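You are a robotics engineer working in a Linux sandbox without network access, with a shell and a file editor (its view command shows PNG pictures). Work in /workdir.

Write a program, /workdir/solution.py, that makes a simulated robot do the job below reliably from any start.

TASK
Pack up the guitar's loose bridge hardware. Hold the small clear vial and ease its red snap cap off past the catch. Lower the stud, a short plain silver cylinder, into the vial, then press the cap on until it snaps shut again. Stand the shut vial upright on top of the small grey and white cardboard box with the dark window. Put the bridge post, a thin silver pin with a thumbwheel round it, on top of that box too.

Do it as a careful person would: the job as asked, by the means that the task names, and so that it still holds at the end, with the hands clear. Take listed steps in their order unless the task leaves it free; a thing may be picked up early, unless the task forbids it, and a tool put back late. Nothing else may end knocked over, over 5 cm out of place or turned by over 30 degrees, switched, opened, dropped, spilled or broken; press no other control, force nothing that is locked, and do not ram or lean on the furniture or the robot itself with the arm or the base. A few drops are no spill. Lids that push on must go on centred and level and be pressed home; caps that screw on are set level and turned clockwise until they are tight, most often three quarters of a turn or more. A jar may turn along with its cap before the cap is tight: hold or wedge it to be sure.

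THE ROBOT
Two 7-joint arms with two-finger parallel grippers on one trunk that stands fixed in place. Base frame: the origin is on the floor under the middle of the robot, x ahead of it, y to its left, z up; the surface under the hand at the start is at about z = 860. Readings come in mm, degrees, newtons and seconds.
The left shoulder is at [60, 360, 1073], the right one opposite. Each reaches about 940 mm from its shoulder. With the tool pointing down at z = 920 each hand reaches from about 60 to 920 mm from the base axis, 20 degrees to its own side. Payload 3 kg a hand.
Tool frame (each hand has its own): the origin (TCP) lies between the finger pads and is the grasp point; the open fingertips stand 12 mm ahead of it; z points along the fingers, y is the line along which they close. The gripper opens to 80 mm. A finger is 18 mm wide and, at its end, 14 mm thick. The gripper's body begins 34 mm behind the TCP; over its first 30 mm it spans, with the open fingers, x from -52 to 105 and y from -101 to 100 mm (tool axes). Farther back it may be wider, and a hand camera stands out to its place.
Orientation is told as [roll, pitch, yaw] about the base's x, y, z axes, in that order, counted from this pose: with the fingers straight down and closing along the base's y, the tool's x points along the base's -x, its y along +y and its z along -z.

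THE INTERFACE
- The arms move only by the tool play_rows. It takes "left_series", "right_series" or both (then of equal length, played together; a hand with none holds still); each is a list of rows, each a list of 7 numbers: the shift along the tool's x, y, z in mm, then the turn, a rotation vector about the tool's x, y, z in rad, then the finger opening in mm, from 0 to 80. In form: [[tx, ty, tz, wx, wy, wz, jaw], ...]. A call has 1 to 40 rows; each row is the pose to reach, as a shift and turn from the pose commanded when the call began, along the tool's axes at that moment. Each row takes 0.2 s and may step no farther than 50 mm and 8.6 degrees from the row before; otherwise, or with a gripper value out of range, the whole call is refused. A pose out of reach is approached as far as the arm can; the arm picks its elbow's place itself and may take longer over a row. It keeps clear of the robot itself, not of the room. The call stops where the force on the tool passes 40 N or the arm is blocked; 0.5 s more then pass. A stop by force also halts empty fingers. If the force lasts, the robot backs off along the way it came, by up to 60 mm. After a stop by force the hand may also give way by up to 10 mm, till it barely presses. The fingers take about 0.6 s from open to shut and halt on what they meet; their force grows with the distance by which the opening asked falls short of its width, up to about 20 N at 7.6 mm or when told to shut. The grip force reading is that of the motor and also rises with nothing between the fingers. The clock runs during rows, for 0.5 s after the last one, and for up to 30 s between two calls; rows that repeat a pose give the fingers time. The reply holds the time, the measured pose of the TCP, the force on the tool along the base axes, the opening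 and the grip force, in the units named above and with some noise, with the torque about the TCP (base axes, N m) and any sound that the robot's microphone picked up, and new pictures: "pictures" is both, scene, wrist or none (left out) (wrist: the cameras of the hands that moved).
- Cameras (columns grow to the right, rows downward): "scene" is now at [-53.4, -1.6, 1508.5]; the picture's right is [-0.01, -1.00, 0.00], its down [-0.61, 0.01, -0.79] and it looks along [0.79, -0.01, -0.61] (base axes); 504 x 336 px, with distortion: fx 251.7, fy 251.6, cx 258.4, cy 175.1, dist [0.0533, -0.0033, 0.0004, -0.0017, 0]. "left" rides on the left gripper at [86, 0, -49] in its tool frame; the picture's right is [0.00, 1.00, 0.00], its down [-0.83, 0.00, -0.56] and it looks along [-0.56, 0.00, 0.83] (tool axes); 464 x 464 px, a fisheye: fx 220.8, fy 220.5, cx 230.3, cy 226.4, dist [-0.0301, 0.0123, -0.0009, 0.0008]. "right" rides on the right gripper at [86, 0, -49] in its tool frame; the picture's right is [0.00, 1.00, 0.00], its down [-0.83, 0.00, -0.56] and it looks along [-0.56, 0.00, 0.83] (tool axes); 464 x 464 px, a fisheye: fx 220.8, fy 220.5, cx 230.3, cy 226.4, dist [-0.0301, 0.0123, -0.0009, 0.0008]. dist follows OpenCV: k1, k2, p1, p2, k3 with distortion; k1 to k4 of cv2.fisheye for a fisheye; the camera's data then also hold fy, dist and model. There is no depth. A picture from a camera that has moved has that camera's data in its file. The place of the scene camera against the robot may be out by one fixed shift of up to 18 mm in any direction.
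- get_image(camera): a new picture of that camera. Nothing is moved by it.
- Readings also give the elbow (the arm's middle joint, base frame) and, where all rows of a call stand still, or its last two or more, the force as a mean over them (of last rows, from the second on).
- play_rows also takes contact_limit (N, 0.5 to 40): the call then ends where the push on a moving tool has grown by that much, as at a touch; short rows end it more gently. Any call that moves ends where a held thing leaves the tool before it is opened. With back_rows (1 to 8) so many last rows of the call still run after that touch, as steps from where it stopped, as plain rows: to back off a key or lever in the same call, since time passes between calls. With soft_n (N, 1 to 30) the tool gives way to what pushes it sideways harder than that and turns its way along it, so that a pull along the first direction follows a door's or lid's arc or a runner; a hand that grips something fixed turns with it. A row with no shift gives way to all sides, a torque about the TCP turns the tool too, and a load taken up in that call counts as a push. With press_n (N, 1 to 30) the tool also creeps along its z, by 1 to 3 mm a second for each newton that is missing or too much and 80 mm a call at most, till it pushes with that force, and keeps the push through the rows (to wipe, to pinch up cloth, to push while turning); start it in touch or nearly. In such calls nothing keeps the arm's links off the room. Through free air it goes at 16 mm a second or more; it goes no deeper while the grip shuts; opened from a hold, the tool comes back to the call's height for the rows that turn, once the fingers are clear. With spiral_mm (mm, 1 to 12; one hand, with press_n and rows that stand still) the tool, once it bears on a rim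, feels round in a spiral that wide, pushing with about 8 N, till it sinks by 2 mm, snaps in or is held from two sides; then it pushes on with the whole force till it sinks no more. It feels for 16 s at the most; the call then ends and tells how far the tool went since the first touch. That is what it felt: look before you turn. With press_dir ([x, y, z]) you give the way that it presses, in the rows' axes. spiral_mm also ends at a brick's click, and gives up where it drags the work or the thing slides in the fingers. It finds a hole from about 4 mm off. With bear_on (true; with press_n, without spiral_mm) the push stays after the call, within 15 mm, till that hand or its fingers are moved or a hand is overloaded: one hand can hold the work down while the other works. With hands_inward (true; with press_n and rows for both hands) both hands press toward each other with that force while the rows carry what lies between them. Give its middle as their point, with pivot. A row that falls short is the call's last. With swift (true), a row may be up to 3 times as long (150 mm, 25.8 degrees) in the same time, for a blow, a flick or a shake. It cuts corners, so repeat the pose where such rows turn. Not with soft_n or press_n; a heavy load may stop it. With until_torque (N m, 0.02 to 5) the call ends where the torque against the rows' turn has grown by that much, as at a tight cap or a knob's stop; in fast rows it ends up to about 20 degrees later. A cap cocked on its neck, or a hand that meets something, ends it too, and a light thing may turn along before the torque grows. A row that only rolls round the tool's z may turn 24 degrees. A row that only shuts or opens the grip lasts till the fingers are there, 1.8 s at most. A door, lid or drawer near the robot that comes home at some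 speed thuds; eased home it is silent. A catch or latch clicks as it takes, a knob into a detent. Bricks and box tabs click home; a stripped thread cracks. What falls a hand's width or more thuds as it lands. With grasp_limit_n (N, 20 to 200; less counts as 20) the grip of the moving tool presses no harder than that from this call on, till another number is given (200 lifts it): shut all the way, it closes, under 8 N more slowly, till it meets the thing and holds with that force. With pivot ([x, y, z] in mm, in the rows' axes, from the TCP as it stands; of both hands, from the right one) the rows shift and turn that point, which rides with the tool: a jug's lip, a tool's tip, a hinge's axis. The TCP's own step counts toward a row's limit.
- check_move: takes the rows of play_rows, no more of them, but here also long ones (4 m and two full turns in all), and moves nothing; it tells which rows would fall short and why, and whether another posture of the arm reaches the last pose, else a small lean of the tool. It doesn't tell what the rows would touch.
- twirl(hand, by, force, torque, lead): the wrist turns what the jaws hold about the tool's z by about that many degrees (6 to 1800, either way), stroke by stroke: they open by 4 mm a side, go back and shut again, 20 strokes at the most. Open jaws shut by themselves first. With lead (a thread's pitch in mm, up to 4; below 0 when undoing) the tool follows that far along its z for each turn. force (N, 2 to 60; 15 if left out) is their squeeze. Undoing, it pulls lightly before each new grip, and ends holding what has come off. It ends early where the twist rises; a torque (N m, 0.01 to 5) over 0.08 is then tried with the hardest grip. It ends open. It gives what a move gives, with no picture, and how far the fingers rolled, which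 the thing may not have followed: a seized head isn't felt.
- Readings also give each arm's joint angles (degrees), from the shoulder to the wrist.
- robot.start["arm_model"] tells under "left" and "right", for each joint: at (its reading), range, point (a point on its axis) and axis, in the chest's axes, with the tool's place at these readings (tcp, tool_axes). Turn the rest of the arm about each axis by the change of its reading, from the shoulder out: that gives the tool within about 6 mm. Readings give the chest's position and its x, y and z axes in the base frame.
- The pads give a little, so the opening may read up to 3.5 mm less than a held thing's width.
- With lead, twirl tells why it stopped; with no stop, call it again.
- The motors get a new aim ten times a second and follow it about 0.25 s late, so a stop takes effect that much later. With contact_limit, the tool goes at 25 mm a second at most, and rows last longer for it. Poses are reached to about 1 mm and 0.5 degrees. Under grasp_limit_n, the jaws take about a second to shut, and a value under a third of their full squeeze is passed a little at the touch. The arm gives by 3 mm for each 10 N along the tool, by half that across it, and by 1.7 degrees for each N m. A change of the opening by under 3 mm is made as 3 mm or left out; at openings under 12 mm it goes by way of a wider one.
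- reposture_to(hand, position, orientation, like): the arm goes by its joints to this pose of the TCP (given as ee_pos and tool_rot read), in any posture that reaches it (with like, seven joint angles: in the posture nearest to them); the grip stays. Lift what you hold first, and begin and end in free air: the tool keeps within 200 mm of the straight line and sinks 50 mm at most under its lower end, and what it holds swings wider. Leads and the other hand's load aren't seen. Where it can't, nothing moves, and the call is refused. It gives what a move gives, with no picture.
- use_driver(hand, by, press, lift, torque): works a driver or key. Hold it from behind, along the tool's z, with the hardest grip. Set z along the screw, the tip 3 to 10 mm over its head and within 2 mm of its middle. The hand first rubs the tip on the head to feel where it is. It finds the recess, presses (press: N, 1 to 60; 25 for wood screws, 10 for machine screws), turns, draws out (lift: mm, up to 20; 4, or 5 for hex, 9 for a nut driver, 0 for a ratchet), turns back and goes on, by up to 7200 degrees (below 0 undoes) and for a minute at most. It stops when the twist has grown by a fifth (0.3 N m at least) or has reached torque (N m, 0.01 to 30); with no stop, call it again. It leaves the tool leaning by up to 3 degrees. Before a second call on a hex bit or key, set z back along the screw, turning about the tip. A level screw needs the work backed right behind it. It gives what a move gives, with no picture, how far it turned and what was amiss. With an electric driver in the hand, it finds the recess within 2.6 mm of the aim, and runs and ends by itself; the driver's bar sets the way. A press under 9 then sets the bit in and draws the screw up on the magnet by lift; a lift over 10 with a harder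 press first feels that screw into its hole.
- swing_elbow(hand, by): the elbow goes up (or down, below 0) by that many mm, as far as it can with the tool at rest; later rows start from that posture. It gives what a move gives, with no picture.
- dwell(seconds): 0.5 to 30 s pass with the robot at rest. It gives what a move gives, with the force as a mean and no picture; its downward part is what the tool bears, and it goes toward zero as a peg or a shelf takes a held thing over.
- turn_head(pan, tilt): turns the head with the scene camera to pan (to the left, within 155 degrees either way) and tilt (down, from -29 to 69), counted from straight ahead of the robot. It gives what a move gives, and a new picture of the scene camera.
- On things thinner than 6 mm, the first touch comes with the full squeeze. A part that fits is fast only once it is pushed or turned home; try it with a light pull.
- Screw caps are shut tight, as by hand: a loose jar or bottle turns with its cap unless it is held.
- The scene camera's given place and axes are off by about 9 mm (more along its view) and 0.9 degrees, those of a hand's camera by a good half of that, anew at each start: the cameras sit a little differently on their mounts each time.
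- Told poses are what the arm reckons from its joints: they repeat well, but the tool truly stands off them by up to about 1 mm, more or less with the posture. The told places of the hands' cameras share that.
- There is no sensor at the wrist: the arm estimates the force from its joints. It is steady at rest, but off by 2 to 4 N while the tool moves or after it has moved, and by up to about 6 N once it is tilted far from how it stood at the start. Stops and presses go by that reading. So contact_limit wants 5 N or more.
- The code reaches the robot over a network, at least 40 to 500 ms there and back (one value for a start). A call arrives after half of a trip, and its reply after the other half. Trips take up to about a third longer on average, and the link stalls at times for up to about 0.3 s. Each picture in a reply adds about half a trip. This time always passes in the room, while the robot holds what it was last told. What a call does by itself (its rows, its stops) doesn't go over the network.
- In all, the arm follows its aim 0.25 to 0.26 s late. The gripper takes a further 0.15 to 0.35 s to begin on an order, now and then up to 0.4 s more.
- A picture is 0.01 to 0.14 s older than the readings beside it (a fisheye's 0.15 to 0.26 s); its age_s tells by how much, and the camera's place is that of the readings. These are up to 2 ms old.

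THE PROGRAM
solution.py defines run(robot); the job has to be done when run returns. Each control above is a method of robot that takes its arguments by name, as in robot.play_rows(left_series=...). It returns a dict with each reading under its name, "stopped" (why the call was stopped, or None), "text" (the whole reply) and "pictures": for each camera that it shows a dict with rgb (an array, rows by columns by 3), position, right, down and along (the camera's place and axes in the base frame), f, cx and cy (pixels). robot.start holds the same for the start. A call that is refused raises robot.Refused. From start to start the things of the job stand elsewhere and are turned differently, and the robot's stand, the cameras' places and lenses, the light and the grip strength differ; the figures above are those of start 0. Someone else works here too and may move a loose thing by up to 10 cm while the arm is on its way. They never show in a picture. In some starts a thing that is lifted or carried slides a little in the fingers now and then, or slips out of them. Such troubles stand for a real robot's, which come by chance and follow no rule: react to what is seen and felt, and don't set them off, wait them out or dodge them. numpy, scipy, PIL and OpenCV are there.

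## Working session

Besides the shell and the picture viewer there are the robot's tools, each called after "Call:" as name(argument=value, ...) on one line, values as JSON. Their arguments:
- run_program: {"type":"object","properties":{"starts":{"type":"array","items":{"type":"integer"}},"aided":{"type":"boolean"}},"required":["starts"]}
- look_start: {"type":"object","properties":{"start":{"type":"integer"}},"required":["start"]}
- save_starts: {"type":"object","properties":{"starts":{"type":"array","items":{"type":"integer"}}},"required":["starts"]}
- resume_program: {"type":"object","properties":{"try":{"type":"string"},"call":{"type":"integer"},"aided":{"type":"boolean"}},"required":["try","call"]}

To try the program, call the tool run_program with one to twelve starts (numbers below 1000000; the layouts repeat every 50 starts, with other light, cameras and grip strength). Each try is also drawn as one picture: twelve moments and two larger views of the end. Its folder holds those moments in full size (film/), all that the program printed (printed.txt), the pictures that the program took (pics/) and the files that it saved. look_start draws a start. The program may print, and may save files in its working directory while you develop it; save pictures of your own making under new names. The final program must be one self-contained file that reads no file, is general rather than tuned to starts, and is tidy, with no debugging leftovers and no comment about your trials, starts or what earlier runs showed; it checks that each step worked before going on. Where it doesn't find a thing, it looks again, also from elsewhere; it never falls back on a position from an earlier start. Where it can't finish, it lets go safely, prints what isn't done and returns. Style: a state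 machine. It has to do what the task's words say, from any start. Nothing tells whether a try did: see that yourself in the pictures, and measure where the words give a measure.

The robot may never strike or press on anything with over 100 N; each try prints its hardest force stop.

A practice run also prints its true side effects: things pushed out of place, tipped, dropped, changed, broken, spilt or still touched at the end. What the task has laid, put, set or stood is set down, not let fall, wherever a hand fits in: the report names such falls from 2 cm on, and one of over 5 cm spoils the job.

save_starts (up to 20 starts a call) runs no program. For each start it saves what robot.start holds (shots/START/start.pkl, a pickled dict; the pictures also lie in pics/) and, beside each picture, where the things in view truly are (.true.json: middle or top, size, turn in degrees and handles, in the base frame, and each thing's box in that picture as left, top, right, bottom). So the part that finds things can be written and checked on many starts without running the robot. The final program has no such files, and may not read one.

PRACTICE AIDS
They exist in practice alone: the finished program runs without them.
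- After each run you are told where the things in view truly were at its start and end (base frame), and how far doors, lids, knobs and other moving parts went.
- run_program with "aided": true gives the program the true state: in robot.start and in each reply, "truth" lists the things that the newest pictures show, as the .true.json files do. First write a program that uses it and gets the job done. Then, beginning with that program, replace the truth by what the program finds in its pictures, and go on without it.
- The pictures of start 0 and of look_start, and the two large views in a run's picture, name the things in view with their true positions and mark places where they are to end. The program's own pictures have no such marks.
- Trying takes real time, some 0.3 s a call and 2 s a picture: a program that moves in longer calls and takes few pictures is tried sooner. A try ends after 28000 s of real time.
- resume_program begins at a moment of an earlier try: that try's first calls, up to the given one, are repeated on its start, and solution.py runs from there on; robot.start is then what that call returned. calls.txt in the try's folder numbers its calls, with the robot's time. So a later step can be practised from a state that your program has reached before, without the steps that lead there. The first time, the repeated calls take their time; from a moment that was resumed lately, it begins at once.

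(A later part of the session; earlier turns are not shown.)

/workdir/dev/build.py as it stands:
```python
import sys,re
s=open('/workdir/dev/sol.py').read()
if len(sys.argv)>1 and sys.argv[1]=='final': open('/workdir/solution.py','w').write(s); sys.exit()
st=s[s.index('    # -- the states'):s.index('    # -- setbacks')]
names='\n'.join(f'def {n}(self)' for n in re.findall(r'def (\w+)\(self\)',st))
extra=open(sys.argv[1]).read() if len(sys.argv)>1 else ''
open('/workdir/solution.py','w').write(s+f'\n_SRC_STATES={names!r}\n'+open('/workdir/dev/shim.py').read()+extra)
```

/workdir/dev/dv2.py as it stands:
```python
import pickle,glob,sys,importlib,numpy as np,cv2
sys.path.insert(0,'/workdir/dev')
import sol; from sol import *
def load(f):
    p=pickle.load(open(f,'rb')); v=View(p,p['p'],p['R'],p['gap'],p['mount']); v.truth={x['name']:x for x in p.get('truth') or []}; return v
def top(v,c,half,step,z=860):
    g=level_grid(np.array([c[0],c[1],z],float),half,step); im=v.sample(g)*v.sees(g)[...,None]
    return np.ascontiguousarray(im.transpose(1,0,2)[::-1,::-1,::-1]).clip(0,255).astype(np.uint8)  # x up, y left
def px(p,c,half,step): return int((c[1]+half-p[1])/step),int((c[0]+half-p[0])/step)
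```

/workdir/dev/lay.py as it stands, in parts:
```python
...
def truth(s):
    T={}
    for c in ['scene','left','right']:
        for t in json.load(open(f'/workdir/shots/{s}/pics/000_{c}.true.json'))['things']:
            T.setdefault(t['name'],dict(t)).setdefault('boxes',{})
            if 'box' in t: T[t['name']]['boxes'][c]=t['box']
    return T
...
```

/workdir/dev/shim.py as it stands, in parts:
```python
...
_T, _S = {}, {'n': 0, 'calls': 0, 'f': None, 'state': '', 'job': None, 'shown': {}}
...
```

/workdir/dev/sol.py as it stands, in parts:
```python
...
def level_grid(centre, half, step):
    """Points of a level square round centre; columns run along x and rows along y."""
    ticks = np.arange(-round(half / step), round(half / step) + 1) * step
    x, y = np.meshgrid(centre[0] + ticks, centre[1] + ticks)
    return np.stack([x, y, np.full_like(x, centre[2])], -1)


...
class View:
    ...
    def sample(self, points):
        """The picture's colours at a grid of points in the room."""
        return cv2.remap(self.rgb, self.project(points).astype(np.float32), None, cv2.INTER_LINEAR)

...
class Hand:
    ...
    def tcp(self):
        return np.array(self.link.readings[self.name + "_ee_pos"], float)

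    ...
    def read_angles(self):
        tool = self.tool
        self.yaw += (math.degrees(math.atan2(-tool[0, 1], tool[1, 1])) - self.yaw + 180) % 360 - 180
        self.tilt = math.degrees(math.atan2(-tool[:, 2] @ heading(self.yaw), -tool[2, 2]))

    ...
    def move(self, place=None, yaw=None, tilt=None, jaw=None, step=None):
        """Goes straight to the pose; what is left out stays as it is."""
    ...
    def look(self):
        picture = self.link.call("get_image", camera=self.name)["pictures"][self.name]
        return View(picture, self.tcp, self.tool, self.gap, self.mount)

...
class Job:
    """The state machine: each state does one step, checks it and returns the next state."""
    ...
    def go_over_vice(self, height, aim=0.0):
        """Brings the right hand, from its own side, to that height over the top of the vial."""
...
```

Call:
run_program(starts=[25,26,27], aided=true)

```text
start 25: the program ran to its end; ended at 827 s after 510 calls; force stops 0; side effects: fret vial is still touched; picture: runs/022_start25/film.png
truly, at the start (base frame, mm): fret wire vial middle [500.0, 100.0, 878.0], turned -90.0 degrees; tailpiece stud middle [797.0, -210.0, 868.0], turned -90.0 degrees; bridge box middle [748.0, -262.0, 876.0], turned -68.0 degrees; bridge post middle [450.0, 387.0, 867.0], turned -156.0 degrees; unfinished guitar body middle [548.0, -340.0, 899.0], turned -95.0 degrees; body routing template middle [471.0, -238.0, 868.0], turned -90.0 degrees; red vial cap middle [500.0, 100.0, 902.0], turned -90.0 degrees; green pencil middle [609.0, -467.0, 925.0], turned 121.0 degrees; box flap middle [723.0, -203.0, 877.0], turned to -0.0 degrees (shut 0.0, open 150.0); drill chuck key middle [732.0, -350.0, 869.0],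 turned -180.0 degrees; small yellow screwdriver middle [743.0, -366.0, 866.0], turned 43.0 degrees; amber screwdriver middle [764.0, -370.0, 868.0], turned 53.0 degrees; black centre punch middle [757.0, -423.0, 865.0], turned -123.0 degrees; pickup test box middle [739.0, -103.0, 880.0], turned -122.0 degrees; cavity cover template middle [645.0, -50.0, 862.0], turned -90.0 degrees; test box level knob middle [752.0, -78.0, 903.0], turned to 0.0 degrees (shut 0.0, open 270.0)
truly, at the end (base frame, mm): fret wire vial middle [531.0, 500.0, 1005.0], turned 162.0 degrees; bridge box middle [748.0, -262.0, 876.0], turned -68.0 degrees; bridge post middle [450.0, 387.0, 867.0], turned -156.0 degrees; green set square middle [770.0, -556.0, 907.0], turned -135.0 degrees; black centre punch middle [756.0, -423.0, 865.0], turned -123.0 degrees; amber screwdriver middle [764.0, -370.0, 868.0], turned 53.0 degrees; small yellow screwdriver middle [743.0, -366.0, 866.0], turned 43.0 degrees; drill chuck key middle [732.0, -350.0, 869.0], turned -180.0 degrees; foam-wrapped guitar neck middle [929.0, -465.0, 886.0], turned -133.0 degrees; green pencil middle [609.0, -467.0, 925.0], turned 121.0 degrees; long steel ruler middle [919.0, -312.0, 886.0], turned -108.0 degrees; black power adapter middle [987.0, -546.0, 871.0], turned -31.0 degrees; cardboard tube middle [696.0, -673.0, 884.0], turned -155.0 degrees; unfinished guitar body middle [548.0, -340.0, 899.0], turned -95.0 degrees; maple headstock veneer middle [695.0, 380.0, 861.0], turned -93.0 degrees; thin lamp lead middle [976.0, -618.0, 864.0]
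truly, parts that move: box flap turns from 0 (shut) to 150 (open) degrees: -0 at the start, -0 to -0 on the way, -0 at the end; test box level knob turns from 0 (shut) to 270 (open) degrees: 0 at the start, 0 to 0 on the way, 0 at the end; middle bench drawer slides from 0 (shut) to 340 (open) mm: 0 at the start, 0 to 0 on the way, 0 at the end; caliper slider slides from 0 (shut) to 110 (open) mm: -0 at the start, -0 to -0 on the way, -0 at the end; test box toggle switch turns from 32 (shut) to -32 (open) degrees: 32 at the start, 32 to 32 on the way, 32 at the end; right bench drawer slides from 0 (shut) to 340 (open) mm: 62 at the start, 62 to 62 on the way, 62 at the end
FAIL before cap ["check_stud:the stud isn't in the vial", "bring_round:the fingers didn't get round the s", "bring_round:the fingers didn't get round the s", "bring_round:the fingers didn't get round the s", "bring_round:the fingers didn't get round the s", "bring_round:the fingers didn't get round the s"]

start 26: the program ran to its end; ended at 868 s after 505 calls; force stops 0; side effects: fret vial is still touched; picture: runs/022_start26/film.png
truly, at the start (base frame, mm): fret wire vial middle [500.0, 50.0, 878.0], turned -90.0 degrees; tailpiece stud middle [797.0, -260.0, 868.0], turned -90.0 degrees; bridge box middle [748.0, -312.0, 876.0], turned -68.0 degrees; bridge post middle [516.0, 177.0, 867.0], turned 114.0 degrees; unfinished guitar body middle [548.0, -390.0, 899.0], turned -95.0 degrees; green pencil middle [609.0, -517.0, 925.0], turned 121.0 degrees; body routing template middle [470.0, -288.0, 868.0], turned -90.0 degrees; box flap middle [723.0, -253.0, 877.0], turned to -0.0 degrees (shut 0.0, open 150.0); black humbucker pickup middle [820.0, 170.0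, 869.0], turned -69.0 degrees; maple headstock veneer middle [695.0, 330.0, 861.0], turned -93.0 degrees; drill chuck key middle [732.0, -401.0, 869.0], turned -180.0 degrees; red vial cap middle [500.0, 50.0, 902.0], turned -90.0 degrees; small yellow screwdriver middle [743.0, -417.0, 866.0], turned 43.0 degrees; amber screwdriver middle [764.0, -421.0, 868.0], turned 53.0 degrees; test box level knob middle [752.0, -128.0, 903.0], turned to 0.0 degrees (shut 0.0, open 270.0); glue brush middle [800.0, 370.0, 867.0], turned -77.0 degrees
truly, at the end (base frame, mm): fret wire vial middle [529.0, 500.0, 1005.0], turned 162.0 degrees; tailpiece stud middle [529.0, 499.0, 998.0], turned 31.0 degrees; bridge box middle [748.0, -312.0, 876.0], turned -68.0 degrees; bridge post middle [516.0, 177.0, 867.0], turned 114.0 degrees; amber screwdriver middle [764.0, -420.0, 868.0], turned 53.0 degrees; black centre punch middle [757.0, -473.0, 865.0], turned -123.0 degrees; small yellow screwdriver middle [743.0, -417.0, 866.0], turned 43.0 degrees; drill chuck key middle [732.0, -401.0, 869.0], turned -180.0 degrees; green set square middle [776.0, -607.0, 908.0], turned -133.0 degrees; green pencil middle [608.0, -517.0, 925.0], turned 121.0 degrees; foam-wrapped guitar neck middle [930.0, -515.0, 886.0], turned -133.0 degrees; long steel ruler middle [921.0, -364.0, 886.0], turned -108.0 degrees; unfinished guitar body middle [548.0, -390.0, 899.0], turned -96.0 degrees; box flap middle [723.0, -253.0, 877.0], turned to -0.0 degrees (shut 0.0, open 150.0); maple headstock veneer middle [695.0, 330.0, 861.0], turned -93.0 degrees; slotted rosewood fingerboard middle [675.0, 700.0, 863.0], turned -89.0 degrees
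truly, parts that move: box flap turns from 0 (shut) to 150 (open) degrees: -0 at the start, -0 to -0 on the way, -0 at the end; test box level knob turns from 0 (shut) to 270 (open) degrees: 0 at the start, 0 to 0 on the way, 0 at the end; middle bench drawer slides from 0 (shut) to 340 (open) mm: 0 at the start, 0 to 0 on the way, 0 at the end; caliper slider slides from 0 (shut) to 110 (open) mm: -0 at the start, -0 to -0 on the way, -0 at the end; test box toggle switch turns from 32 (shut) to -32 (open) degrees: 32 at the start, 32 to 32 on the way, 32 at the end; right bench drawer slides from 0 (shut) to 340 (open) mm: 62 at the start, 62 to 62 on the way, 62 at the end
FAIL before cap ['insert_stud:the stud slipped out of the right ', 'set_aside:the stud slipped out of the right ', "check_stud:the stud isn't in the vial", "bring_round:the fingers didn't get round the s", "bring_round:the fingers didn't get round the s"]

start 27: the program ran to its end; ended at 897 s after 534 calls; force stops 0; side effects: fret vial is still touched; fret vial/cap is still touched; fret vial/cap was dropped, not set down; bridge stud was dropped, not set down; picture: runs/022_start27/film.png
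truly, at the start (base frame, mm): fret wire vial middle [500.0, 50.0, 878.0], turned -90.0 degrees; tailpiece stud middle [797.0, -260.0, 868.0], turned -90.0 degrees; bridge box middle [748.0, -312.0, 876.0], turned -68.0 degrees; bridge post middle [561.0, 307.0, 867.0], turned 126.0 degrees; unfinished guitar body middle [548.0, -390.0, 899.0], turned -95.0 degrees; green pencil middle [609.0, -517.0, 925.0], turned 121.0 degrees; body routing template middle [470.0, -288.0, 868.0], turned -90.0 degrees; box flap middle [723.0, -253.0, 877.0], turned to -0.0 degrees (shut 0.0, open 150.0); drill chuck key middle [732.0, -401.0, 869.0], turned -180.0 degrees; small yellow screwdriver middle [743.0, -417.0, 866.0], turned 43.0 degrees; amber screwdriver middle [764.0, -421.0, 868.0], turned 53.0 degrees; red vial cap middle [500.0, 50.0, 902.0], turned -90.0 degrees; black centre punch middle [756.0, -474.0, 865.0], turned -123.0 degrees; pickup test box middle [739.0, -153.0, 880.0], turned -122.0 degrees; test box level knob middle [752.0, -128.0, 903.0], turned to 0.0 degrees (shut 0.0, open 270.0); black humbucker pickup middle [820.0, 170.0, 869.0], turned -69.0 degrees
truly, at the end (base frame, mm): fret wire vial middle [529.0, 500.0, 1009.0], turned 161.0 degrees; bridge box middle [748.0, -312.0, 876.0], turned -68.0 degrees; bridge post middle [561.0, 307.0, 867.0], turned 126.0 degrees; red vial cap middle [571.0, 46.0, 866.0], turned -59.0 degrees; caliper slider middle [684.0, -39.0, 867.0], slid to -0.0 (shut 0.0, open 110.0); cavity cover template middle [645.0, -100.0, 862.0], turned -90.0 degrees; vernier caliper middle [662.0, -92.0, 866.0], turned -106.0 degrees; test box level knob middle [752.0, -128.0, 903.0], turned to 0.0 degrees (shut 0.0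, open 270.0); pickup test box middle [739.0, -153.0, 880.0], turned -122.0 degrees; maple headstock veneer middle [695.0, 330.0, 861.0], turned -93.0 degrees; black humbucker pickup middle [820.0, 170.0, 869.0], turned -69.0 degrees; slotted rosewood fingerboard middle [675.0, 700.0, 863.0], turned -89.0 degrees; sponge middle [790.0, 560.0, 876.0]; middle bench drawer middle [553.0, 350.0, 731.0], slid to 0.0 (shut 0.0, open 340.0); eraser middle [770.0, 680.0, 866.0], turned -138.0 degrees; glue brush middle [800.0, 370.0, 867.0], turned -77.0 degrees
truly, parts that move: box flap turns from 0 (shut) to 150 (open) degrees: -0 at the start, -0 to -0 on the way, -0 at the end; test box level knob turns from 0 (shut) to 270 (open) degrees: 0 at the start, 0 to 0 on the way, 0 at the end; middle bench drawer slides from 0 (shut) to 340 (open) mm: 0 at the start, 0 to 0 on the way, 0 at the end; caliper slider slides from 0 (shut) to 110 (open) mm: -0 at the start, -0 to -0 on the way, -0 at the end; test box toggle switch turns from 32 (shut) to -32 (open) degrees: 32 at the start, 32 to 32 on the way, 32 at the end
```

```bash
cd /workdir/dev; for s in 25 26 27; do echo == $s; grep -E "RESULT|Traceback|Error" ../runs/022_start$s/log.txt | cut -c1-220; done
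```

```text
== 25
RESULT stud ok #86 from [551. 104.] -> ([554.0, 87.0, 867.0], 90) 121s [] now 0
RESULT stud ok #160 from [570.  45.] -> ([570.0, 60.0, 867.0], 90) 110s [] now 180
RESULT stud ok #228 from [495.  90.] -> ([480.0, 87.0, 868.0], 180) 42s [] now 180
== 26
RESULT stud ok #91 from [570.  45.] -> ([570.0, 44.0, 868.0], 0) 48s [] now 0
RESULT stud ok #122 from [567.  42.] -> ([555.0, 50.0, 867.0], 90) 112s [] now 0
RESULT stud ok #194 from [570.  45.] -> ([557.0, 35.0, 868.0], 0) 44s [] now 0
== 27
RESULT stud ok #90 from [569.  44.] -> ([563.0, 58.0, 867.0], 90) 125s [] now 0
RESULT stud ok #162 from [570.  45.] -> ([577.0, 60.0, 867.0], 90) 117s [] now 180
RESULT stud ok #236 from [570.  44.] -> ([577.0, 60.0, 867.0], 90) 112s [] now 0
RESULT cap ok #331 from [550. 108.] -> ([564.0, 64.0, 866.0], 0) 50s [] now 0
RESULT cap ok #368 from [570.  45.] -> ([571.0, 45.0, 866.0], 0) 41s [] now 0
RESULT cap ok #402 from [559.  79.] -> ([568.0, 46.0, 866.0], 0) 46s [] now 0
RESULT cap ok #437 from [548. 114.] -> ([557.0, 83.0, 866.0], 0) 43s [] now 1
RESULT cap ok #473 from [552. 100.] -> ([562.0, 67.0, 866.0], 0) 39s [] now 0
RESULT cap ok #506 from [570.  45.] -> ([571.0, 46.0, 866.0], 0) 40s [] now 0
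```

```bash
cd /workdir/dev; for s in 25 26 27; do echo == $s; grep -E "stud_shows|cap_top_under" ../runs/022_start$s/log.txt | tr '\n' ' '; echo; awk '/STATE insert_stud/{b=""} {b=b"\n"$0} /stud_shows/{print b; exit}' ../runs/022_start$s/log.txt | sed -E 's/ +/ /g; s/J7 [-0-9.]+//; s/the force on the tool changed.*/touch/; s/ t[0-9]+ r / /' | cut -c1-200 | tail -12; done; python3 - <<'E'
from dv2 import *
ims=[]
for f in sorted(glob.glob('../runs/02[0-2]_start*/*_check_stud.pkl')):
    v=load(f); c=np.array([v.tcp[0],v.tcp[1]-55,v.tcp[2]-60-32]); im=top(v,c,22,0.25,c[2]); 
    grid=level_grid(c,6,0.5); l=v.sample(grid).mean(-1)[np.linalg.norm(grid-c,axis=-1)<6]; a,b=np.percentile(l+10,[8,98])
    cv2.circle(im,(88,88),24,(0,255,0),1); cv2.putText(im,f"{f.split('/')[2][1:].replace('start','')} {b/a:.2f}",(2,12),0,0.45,(255,255,0),1); ims.append(im)
while len(ims)%8: ims.append(ims[0]*0)
cv2.imwrite('m.png',np.vstack([np.hstack(ims[i:i+8]) for i in range(0,len(ims),8)]))
E
```

```text
== 25
      cap_top_under 1039.4       stud_shows False 
 #261 n7 [479.3 86.7 953.6] [ 0.1 0. -125.3] F [0.9 0.7 0.8] gap 13.2  
 #262 n22 [ 570.1 44.6 1060.5] [ 0.3 0.1 90. ] F [-0.2 0.7 0.3] gap 13.0  
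 #263 t430 l n25 [ 530.2 170.2 1005.4] [-157.9 -90. 68. ] F [-2.5 1.5 -6.2] gap 22.7  
 #264 n11 [ 530.1 170.4 1061.3] [-0.2 0. 90. ] F [ 0.2 -0.7 -1.4] gap 13.0  
 #265 n2 [ 529.8 170.6 1051.4] [-0.2 0.1 90. ] F [-1.1 -0.6 -1.3] gap 13.0  cl 
 #266 n13 [ 529.9 170.8 1038.7] [-0.2 0. 90. ] F [-0.6 1.3 0.2] gap 13.0  cl 
 #267 n3 [ 529.8 170.3 1038.8] [-0.2 0. 90. ] F [-0.9 0.3 -0.3] gap 21.9  
STATE check_stud
 #268 n6 [ 530.1 170.1 1099.4] [-0.2 0. 90. ] F [ 0.8 -0.2 -1.8] gap 21.9  
 #269 n3 [ 529.9 225.2 1099.5] [ 0.3 0. 90. ] F [0.6 0.9 0.6] gap 21.9  
 #270 look 65_check_stud right vial([530.0, 170.0, 1009.0], 159.0, 0) stud([530.0, 169.0, 1002.0], -29.0, 180)
 stud_shows False
== 26
      cap_top_under 1039.5       stud_shows False 
 #333 n9 [ 570.5 45.8 1062. ] [-0.3 -0.4 89.9] F [ 0. -0.8 -1.7] gap 13.1  
 #334 t579 l n25 [ 529.9 170.2 1005. ] [ 50.6 -90. -140.8] F [1.1 0.8 1.6] gap 22.8  
 #335 n11 [ 529.8 171.2 1062.4] [ 0.2 -0.5 89.9] F [-1.6 1. -1.2] gap 13.1  
 #336 n3 [ 530.4 171. 1051.8] [ 0.2 -0.5 89.9] F [-2.5 0. -0.5] gap 13.1  cl 
 #337 n13 [ 530.5 171.2 1038.9] [ 0.2 -0.5 89.9] F [-1.6 0.9 -0.8] gap 13.1  cl 
 #338 n3 [ 530.5 171.3 1039.1] [ 0.2 -0.5 89.9] F [-1.6 1. -0.6] gap 22.0  
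STATE check_stud
 #339 n6 [ 529.3 171.1 1099.9] [ 0.2 -0.5 89.9] F [-0.5 0.4 -2. ] gap 22.0  
 #340 n2 [ 529.9 171.2 1099.8] [-0.3 -0.4 89.9] F [-0.4 0.5 -1.4] gap 22.0  
 #341 n3 [ 529.9 226.3 1099.9] [ 0.2 -0.5 89.9] F [-0.5 1.4 -1.4] gap 22.0  
 #342 look 89_check_stud right vial([530.0, 170.0, 1005.0], 162.0, 0) stud([531.0, 170.0, 998.0], 31.0, 180)
 stud_shows False
== 27
      cap_top_under 1038.1       stud_shows True 
 #306 n9 [ 569.7 45. 1060.8] [-0.4 -0.5 89.7] F [-0.3 0.7 -1.6] gap 12.9  
 #307 t537 l n25 [ 530.1 170. 1004.7] [ 55.7 -90. -145.8] F [-2.5 -1.9 -4.1] gap 22.8  
 #308 n11 [ 530.4 170.3 1061.7] [ 0.1 -0.4 89.7] F [ 0.1 -0.5 -0.2] gap 12.9  
 #309 n2 [ 530.7 170.2 1060.5] [ 0.1 -0.4 89.7] F [ 0.6 0.2 -0.5] gap 12.9  
 #310 n2 [ 530.7 170.6 1050.3] [ 0.1 -0.4 89.7] F [-0.1 0.2 -0.1] gap 12.9  cl 
 #311 n13 [ 529.9 170.5 1038.3] [ 0.1 -0.4 89.7] F [0.2 0.3 1.1] gap 12.9  cl 
 #312 n3 [ 530.2 170.6 1038.4] [ 0.1 -0.4 89.7] F [ 0.2 -0.1 0.9] gap 21.9  
STATE check_stud
 #313 n6 [ 530.3 169.5 1098.3] [ 0.1 -0.4 89.7] F [-0.6 1. -1.4] gap 21.9  
 #314 n3 [ 530.3 225.5 1099.2] [ 0.1 -0.4 89.7] F [ 0.5 0.1 -0.7] gap 21.9  
 #315 look 70_check_stud right vial([530.0, 170.0, 1009.0], 159.0, 0) stud([530.0, 170.0, 1002.0], 92.0, 0)
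 stud_shows True
```

View /workdir/dev/m.png

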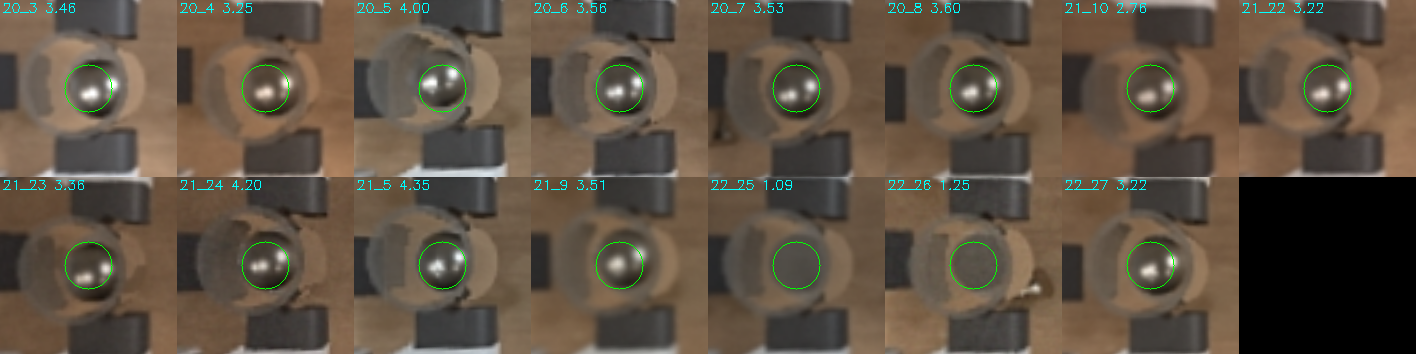

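```bash
cd /workdir/dev; python3 - <<'E'
from dv2 import *
ims=[]
for f in sorted(glob.glob('../runs/0[01]?_start*/*_check_stud.pkl')):
    v=load(f); c=np.array([v.tcp[0],v.tcp[1]-55,v.tcp[2]-60-32]); im=top(v,c,22,0.25,c[2]); 
    grid=level_grid(c,6,0.5); l=v.sample(grid).mean(-1)[np.linalg.norm(grid-c,axis=-1)<6]; a,b=np.percentile(l+10,[8,98])
    t=v.truth.get('tailpiece stud'); print(f,round(b/a,2),t and (t['centre'],t['tilt']))
    cv2.circle(im,(88,88),24,(0,255,0),1); cv2.putText(im,f"{f.split('/')[2][1:].replace('start','')} {b/a:.2f}",(2,12),0,0.45,(255,255,0),1); ims.append(im)
while len(ims)%8: ims.append(ims[0]*0)
cv2.imwrite('m.png',np.vstack([np.hstack(ims[i:i+8]) for i in range(0,len(ims),8)]))
E
cat x_into.py
```

```text
../runs/015_start1/25_check_stud.pkl 1.54 ([531.0, 171.0, 1002.0], 0)
../runs/015_start3/22_check_stud.pkl 1.38 ([530.0, 168.0, 1002.0], 0)
../runs/016_start11/22_check_stud.pkl 1.9 ([530.0, 169.0, 1002.0], 0)
../runs/016_start12/22_check_stud.pkl 1.8 ([530.0, 169.0, 1003.0], 0)
../runs/016_start13/22_check_stud.pkl 2.11 ([529.0, 169.0, 1002.0], 1)
../runs/018_start17/78_check_stud.pkl 4.64 ([529.0, 171.0, 1002.0], 0)
../runs/018_start18/52_check_stud.pkl 3.49 ([530.0, 171.0, 1002.0], 0)
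../runs/019_start19/47_check_stud.pkl 3.19 ([531.0, 170.0, 1002.0], 0)
../runs/019_start20/46_check_stud.pkl 4.39 ([531.0, 171.0, 1001.0], 0)
../runs/019_start21/46_check_stud.pkl 4.02 ([531.0, 171.0, 1002.0], 0)

_pc = Job.park_cap
def _pc2(self):
    _S['state'] = 'empty'; self.look_into_vial(); return _pc(self)
_pc2.__name__ = 'park_cap'; Job.park_cap = _pc2
```

View /workdir/dev/m.png

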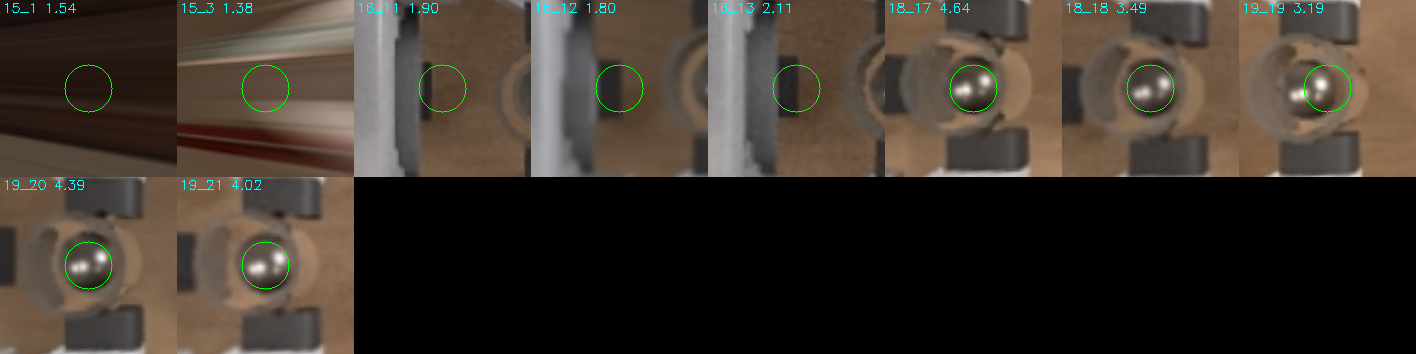

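```bash
cd /workdir/dev; ls ../runs/*/*_empty.pkl; python3 - <<'E'
from dv2 import *
ims=[]
for f in sorted(glob.glob('../runs/*_start*/*_empty.pkl')):
    v=load(f); t=v.truth.get('fret wire vial'); c=np.array(t['centre'])+[0,0,-2.]; im=top(v,c,22,0.25,c[2]); print(f,v.tcp,t['centre'])
    cv2.circle(im,(88,88),24,(0,255,0),1); ims.append(im)
cv2.imwrite('m.png',cv2.resize(np.hstack(ims),None,fx=1.5,fy=1.5))
E
```

```text
../runs/016_start11/17_empty.pkl
../runs/016_start12/17_empty.pkl
../runs/016_start13/17_empty.pkl
../runs/016_start11/17_empty.pkl [ 529.7  250.2 1093.3] [530.0, 169.0, 1009.0]
../runs/016_start12/17_empty.pkl [ 530.2  250.3 1095. ] [530.0, 169.0, 1010.0]
../runs/016_start13/17_empty.pkl [ 528.4  249.6 1093.5] [529.0, 168.0, 1008.0]
```

View /workdir/dev/m.png

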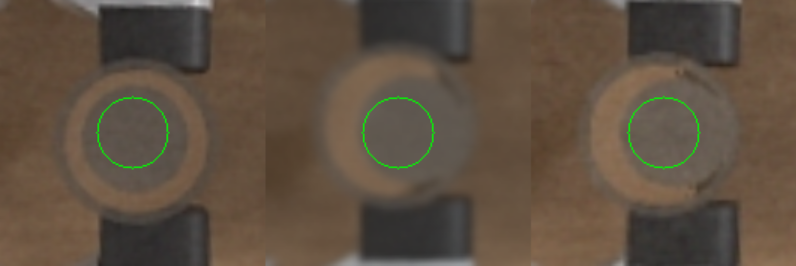

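```bash
cd /workdir/dev; grep -nE "STATE take_stud" -B2 ../runs/022_start25/log.txt | head -4 | cut -c1-120; grep -E "mount_from" ../runs/022_start2[567]/log.txt; cat > x_side.py <<'E'

def run(robot):
    job = Job(robot); r, l = job.right, job.left
    r.yaw = 90; r.read_angles(); _S['state'] = 'side'
    job.cap_offset = np.array([0, 0, 34.0])
    job.go_over_vice(40)
    l.look()
    for d, tilt in (([0, 55, 60], 0), ([0, 0, 40], 0), ([0, -15, 20], 0), ([0, -40, 10], -15), ([0,-45,10],-35)):
        r.move(job.cap_top + d, 90, tilt, 70); r.look()
E
python3 build.py x_side.py; head -c 600 ../runs/022_start25/calls.txt; sed -n '66,74p;268,274p' ../runs/022_start25/calls.txt | cut -c1-120
```

```text
82-    #66 t88 r n3 [480.1  30.7 877.1] [-0.1  0.  90. ] F [ 0.2 -0.4  0. ] gap 34.8 J7 -45.2  
83-    #67 t89 r n2 [479.9  31.  906.7] [-0.1  0.  90. ] F [ 0.5  1.2 -0.3] gap 34.8 J7 -45.5  
84:STATE take_stud
--
../runs/022_start25/log.txt:      mount_from_fingers [ 85.8   2.1 -54.4]
../runs/022_start25/log.txt:      mount_from_fingers [ 90.1   2.6 -55.7]
../runs/022_start26/log.txt:      mount_from_fingers [ 92.5   7.5 -61.8]
../runs/022_start26/log.txt:      mount_from_fingers [ 89.7  -1.2 -52.8]
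../runs/022_start27/log.txt:      mount_from_fingers [ 86.6  -6.  -55.2]
../runs/022_start27/log.txt:      mount_from_fingers [ 80.3   4.6 -44.9]
1 1.4 s play_rows
2 1.4 s get_image
3 3.0 s play_rows
4 3.1 s get_image
5 4.7 s play_rows
6 4.7 s get_image
7 7.3 s play_rows
8 9.2 s play_rows
9 9.3 s get_image
10 10.9 s play_rows
11 10.9 s get_image
12 12.6 s play_rows
13 12.6 s get_image
14 17.4 s play_rows
15 17.5 s get_image
16 19.5 s play_rows
17 19.5 s get_image
18 21.1 s play_rows
19 21.2 s get_image
20 22.8 s play_rows
21 22.9 s get_image
22 24.5 s play_rows
23 24.5 s get_image
24 26.1 s play_rows
25 26.2 s get_image
26 27.8 s play_rows
27 27.8 s get_image
28 29.6 s play_rows
29 29.6 s get_image
30 31.3 s play_rows
31 31.3 s get_imag66 88.2 s play_rows
67 89.2 s play_rows
68 90.3 s play_rows
69 93.2 s play_rows
70 93.3 s get_image
71 95.2 s play_rows
72 95.3 s get_image
73 99.0 s play_rows
74 101.4 s play_rows
268 439.8 s play_rows
269 441.0 s play_rows
270 441.1 s get_image
271 442.2 s play_rows
272 444.1 s play_rows
273 449.7 s play_rows
274 453.2 s play_rows
```

```bash
cd /workdir/dev; ls; cat x_side.py; cat build.py; wc -l sol.py
```

```text
__pycache__
aided_pipeline.py
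base.py
build.py
cal.py
cam.py
capba.pkl
capba.py
capfit.py
caps.py
conf.py
crop.py
db.py
dv.py
dv2.py
e1.py
ed.py
ev.py
fb.py
hol.py
job.py
lay.py
lv.sh
m.png
m2.png
mont.py
mounts.pkl
per.py
ranks.py
shim.py
sol.py
sol_v1.py
sol_v2.py
sol_v3.py
sol_v4.py
t1.py
t2.py
t3.py
t4.py
t5.py
t6.py
t7.py
t8.py
t9.py
tri.py
v_left.png
v_right.png
v_scene.png
x_drop.py
x_f.py
x_fault.py
x_into.py
x_side.py
x_tilt.py

def run(robot):
    job = Job(robot); r, l = job.right, job.left
    r.yaw = 90; r.read_angles(); _S['state'] = 'side'
    job.cap_offset = np.array([0, 0, 34.0])
    job.go_over_vice(40)
    l.look()
    for d, tilt in (([0, 55, 60], 0), ([0, 0, 40], 0), ([0, -15, 20], 0), ([0, -40, 10], -15), ([0,-45,10],-35)):
        r.move(job.cap_top + d, 90, tilt, 70); r.look()
import sys,re
s=open('/workdir/dev/sol.py').read()
if len(sys.argv)>1 and sys.argv[1]=='final': open('/workdir/solution.py','w').write(s); sys.exit()
st=s[s.index('    # -- the states'):s.index('    # -- setbacks')]
names='\n'.join(f'def {n}(self)' for n in re.findall(r'def (\w+)\(self\)',st))
extra=open(sys.argv[1]).read() if len(sys.argv)>1 else ''
open('/workdir/solution.py','w').write(s+f'\n_SRC_STATES={names!r}\n'+open('/workdir/dev/shim.py').read()+extra)
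1281 sol.py
```

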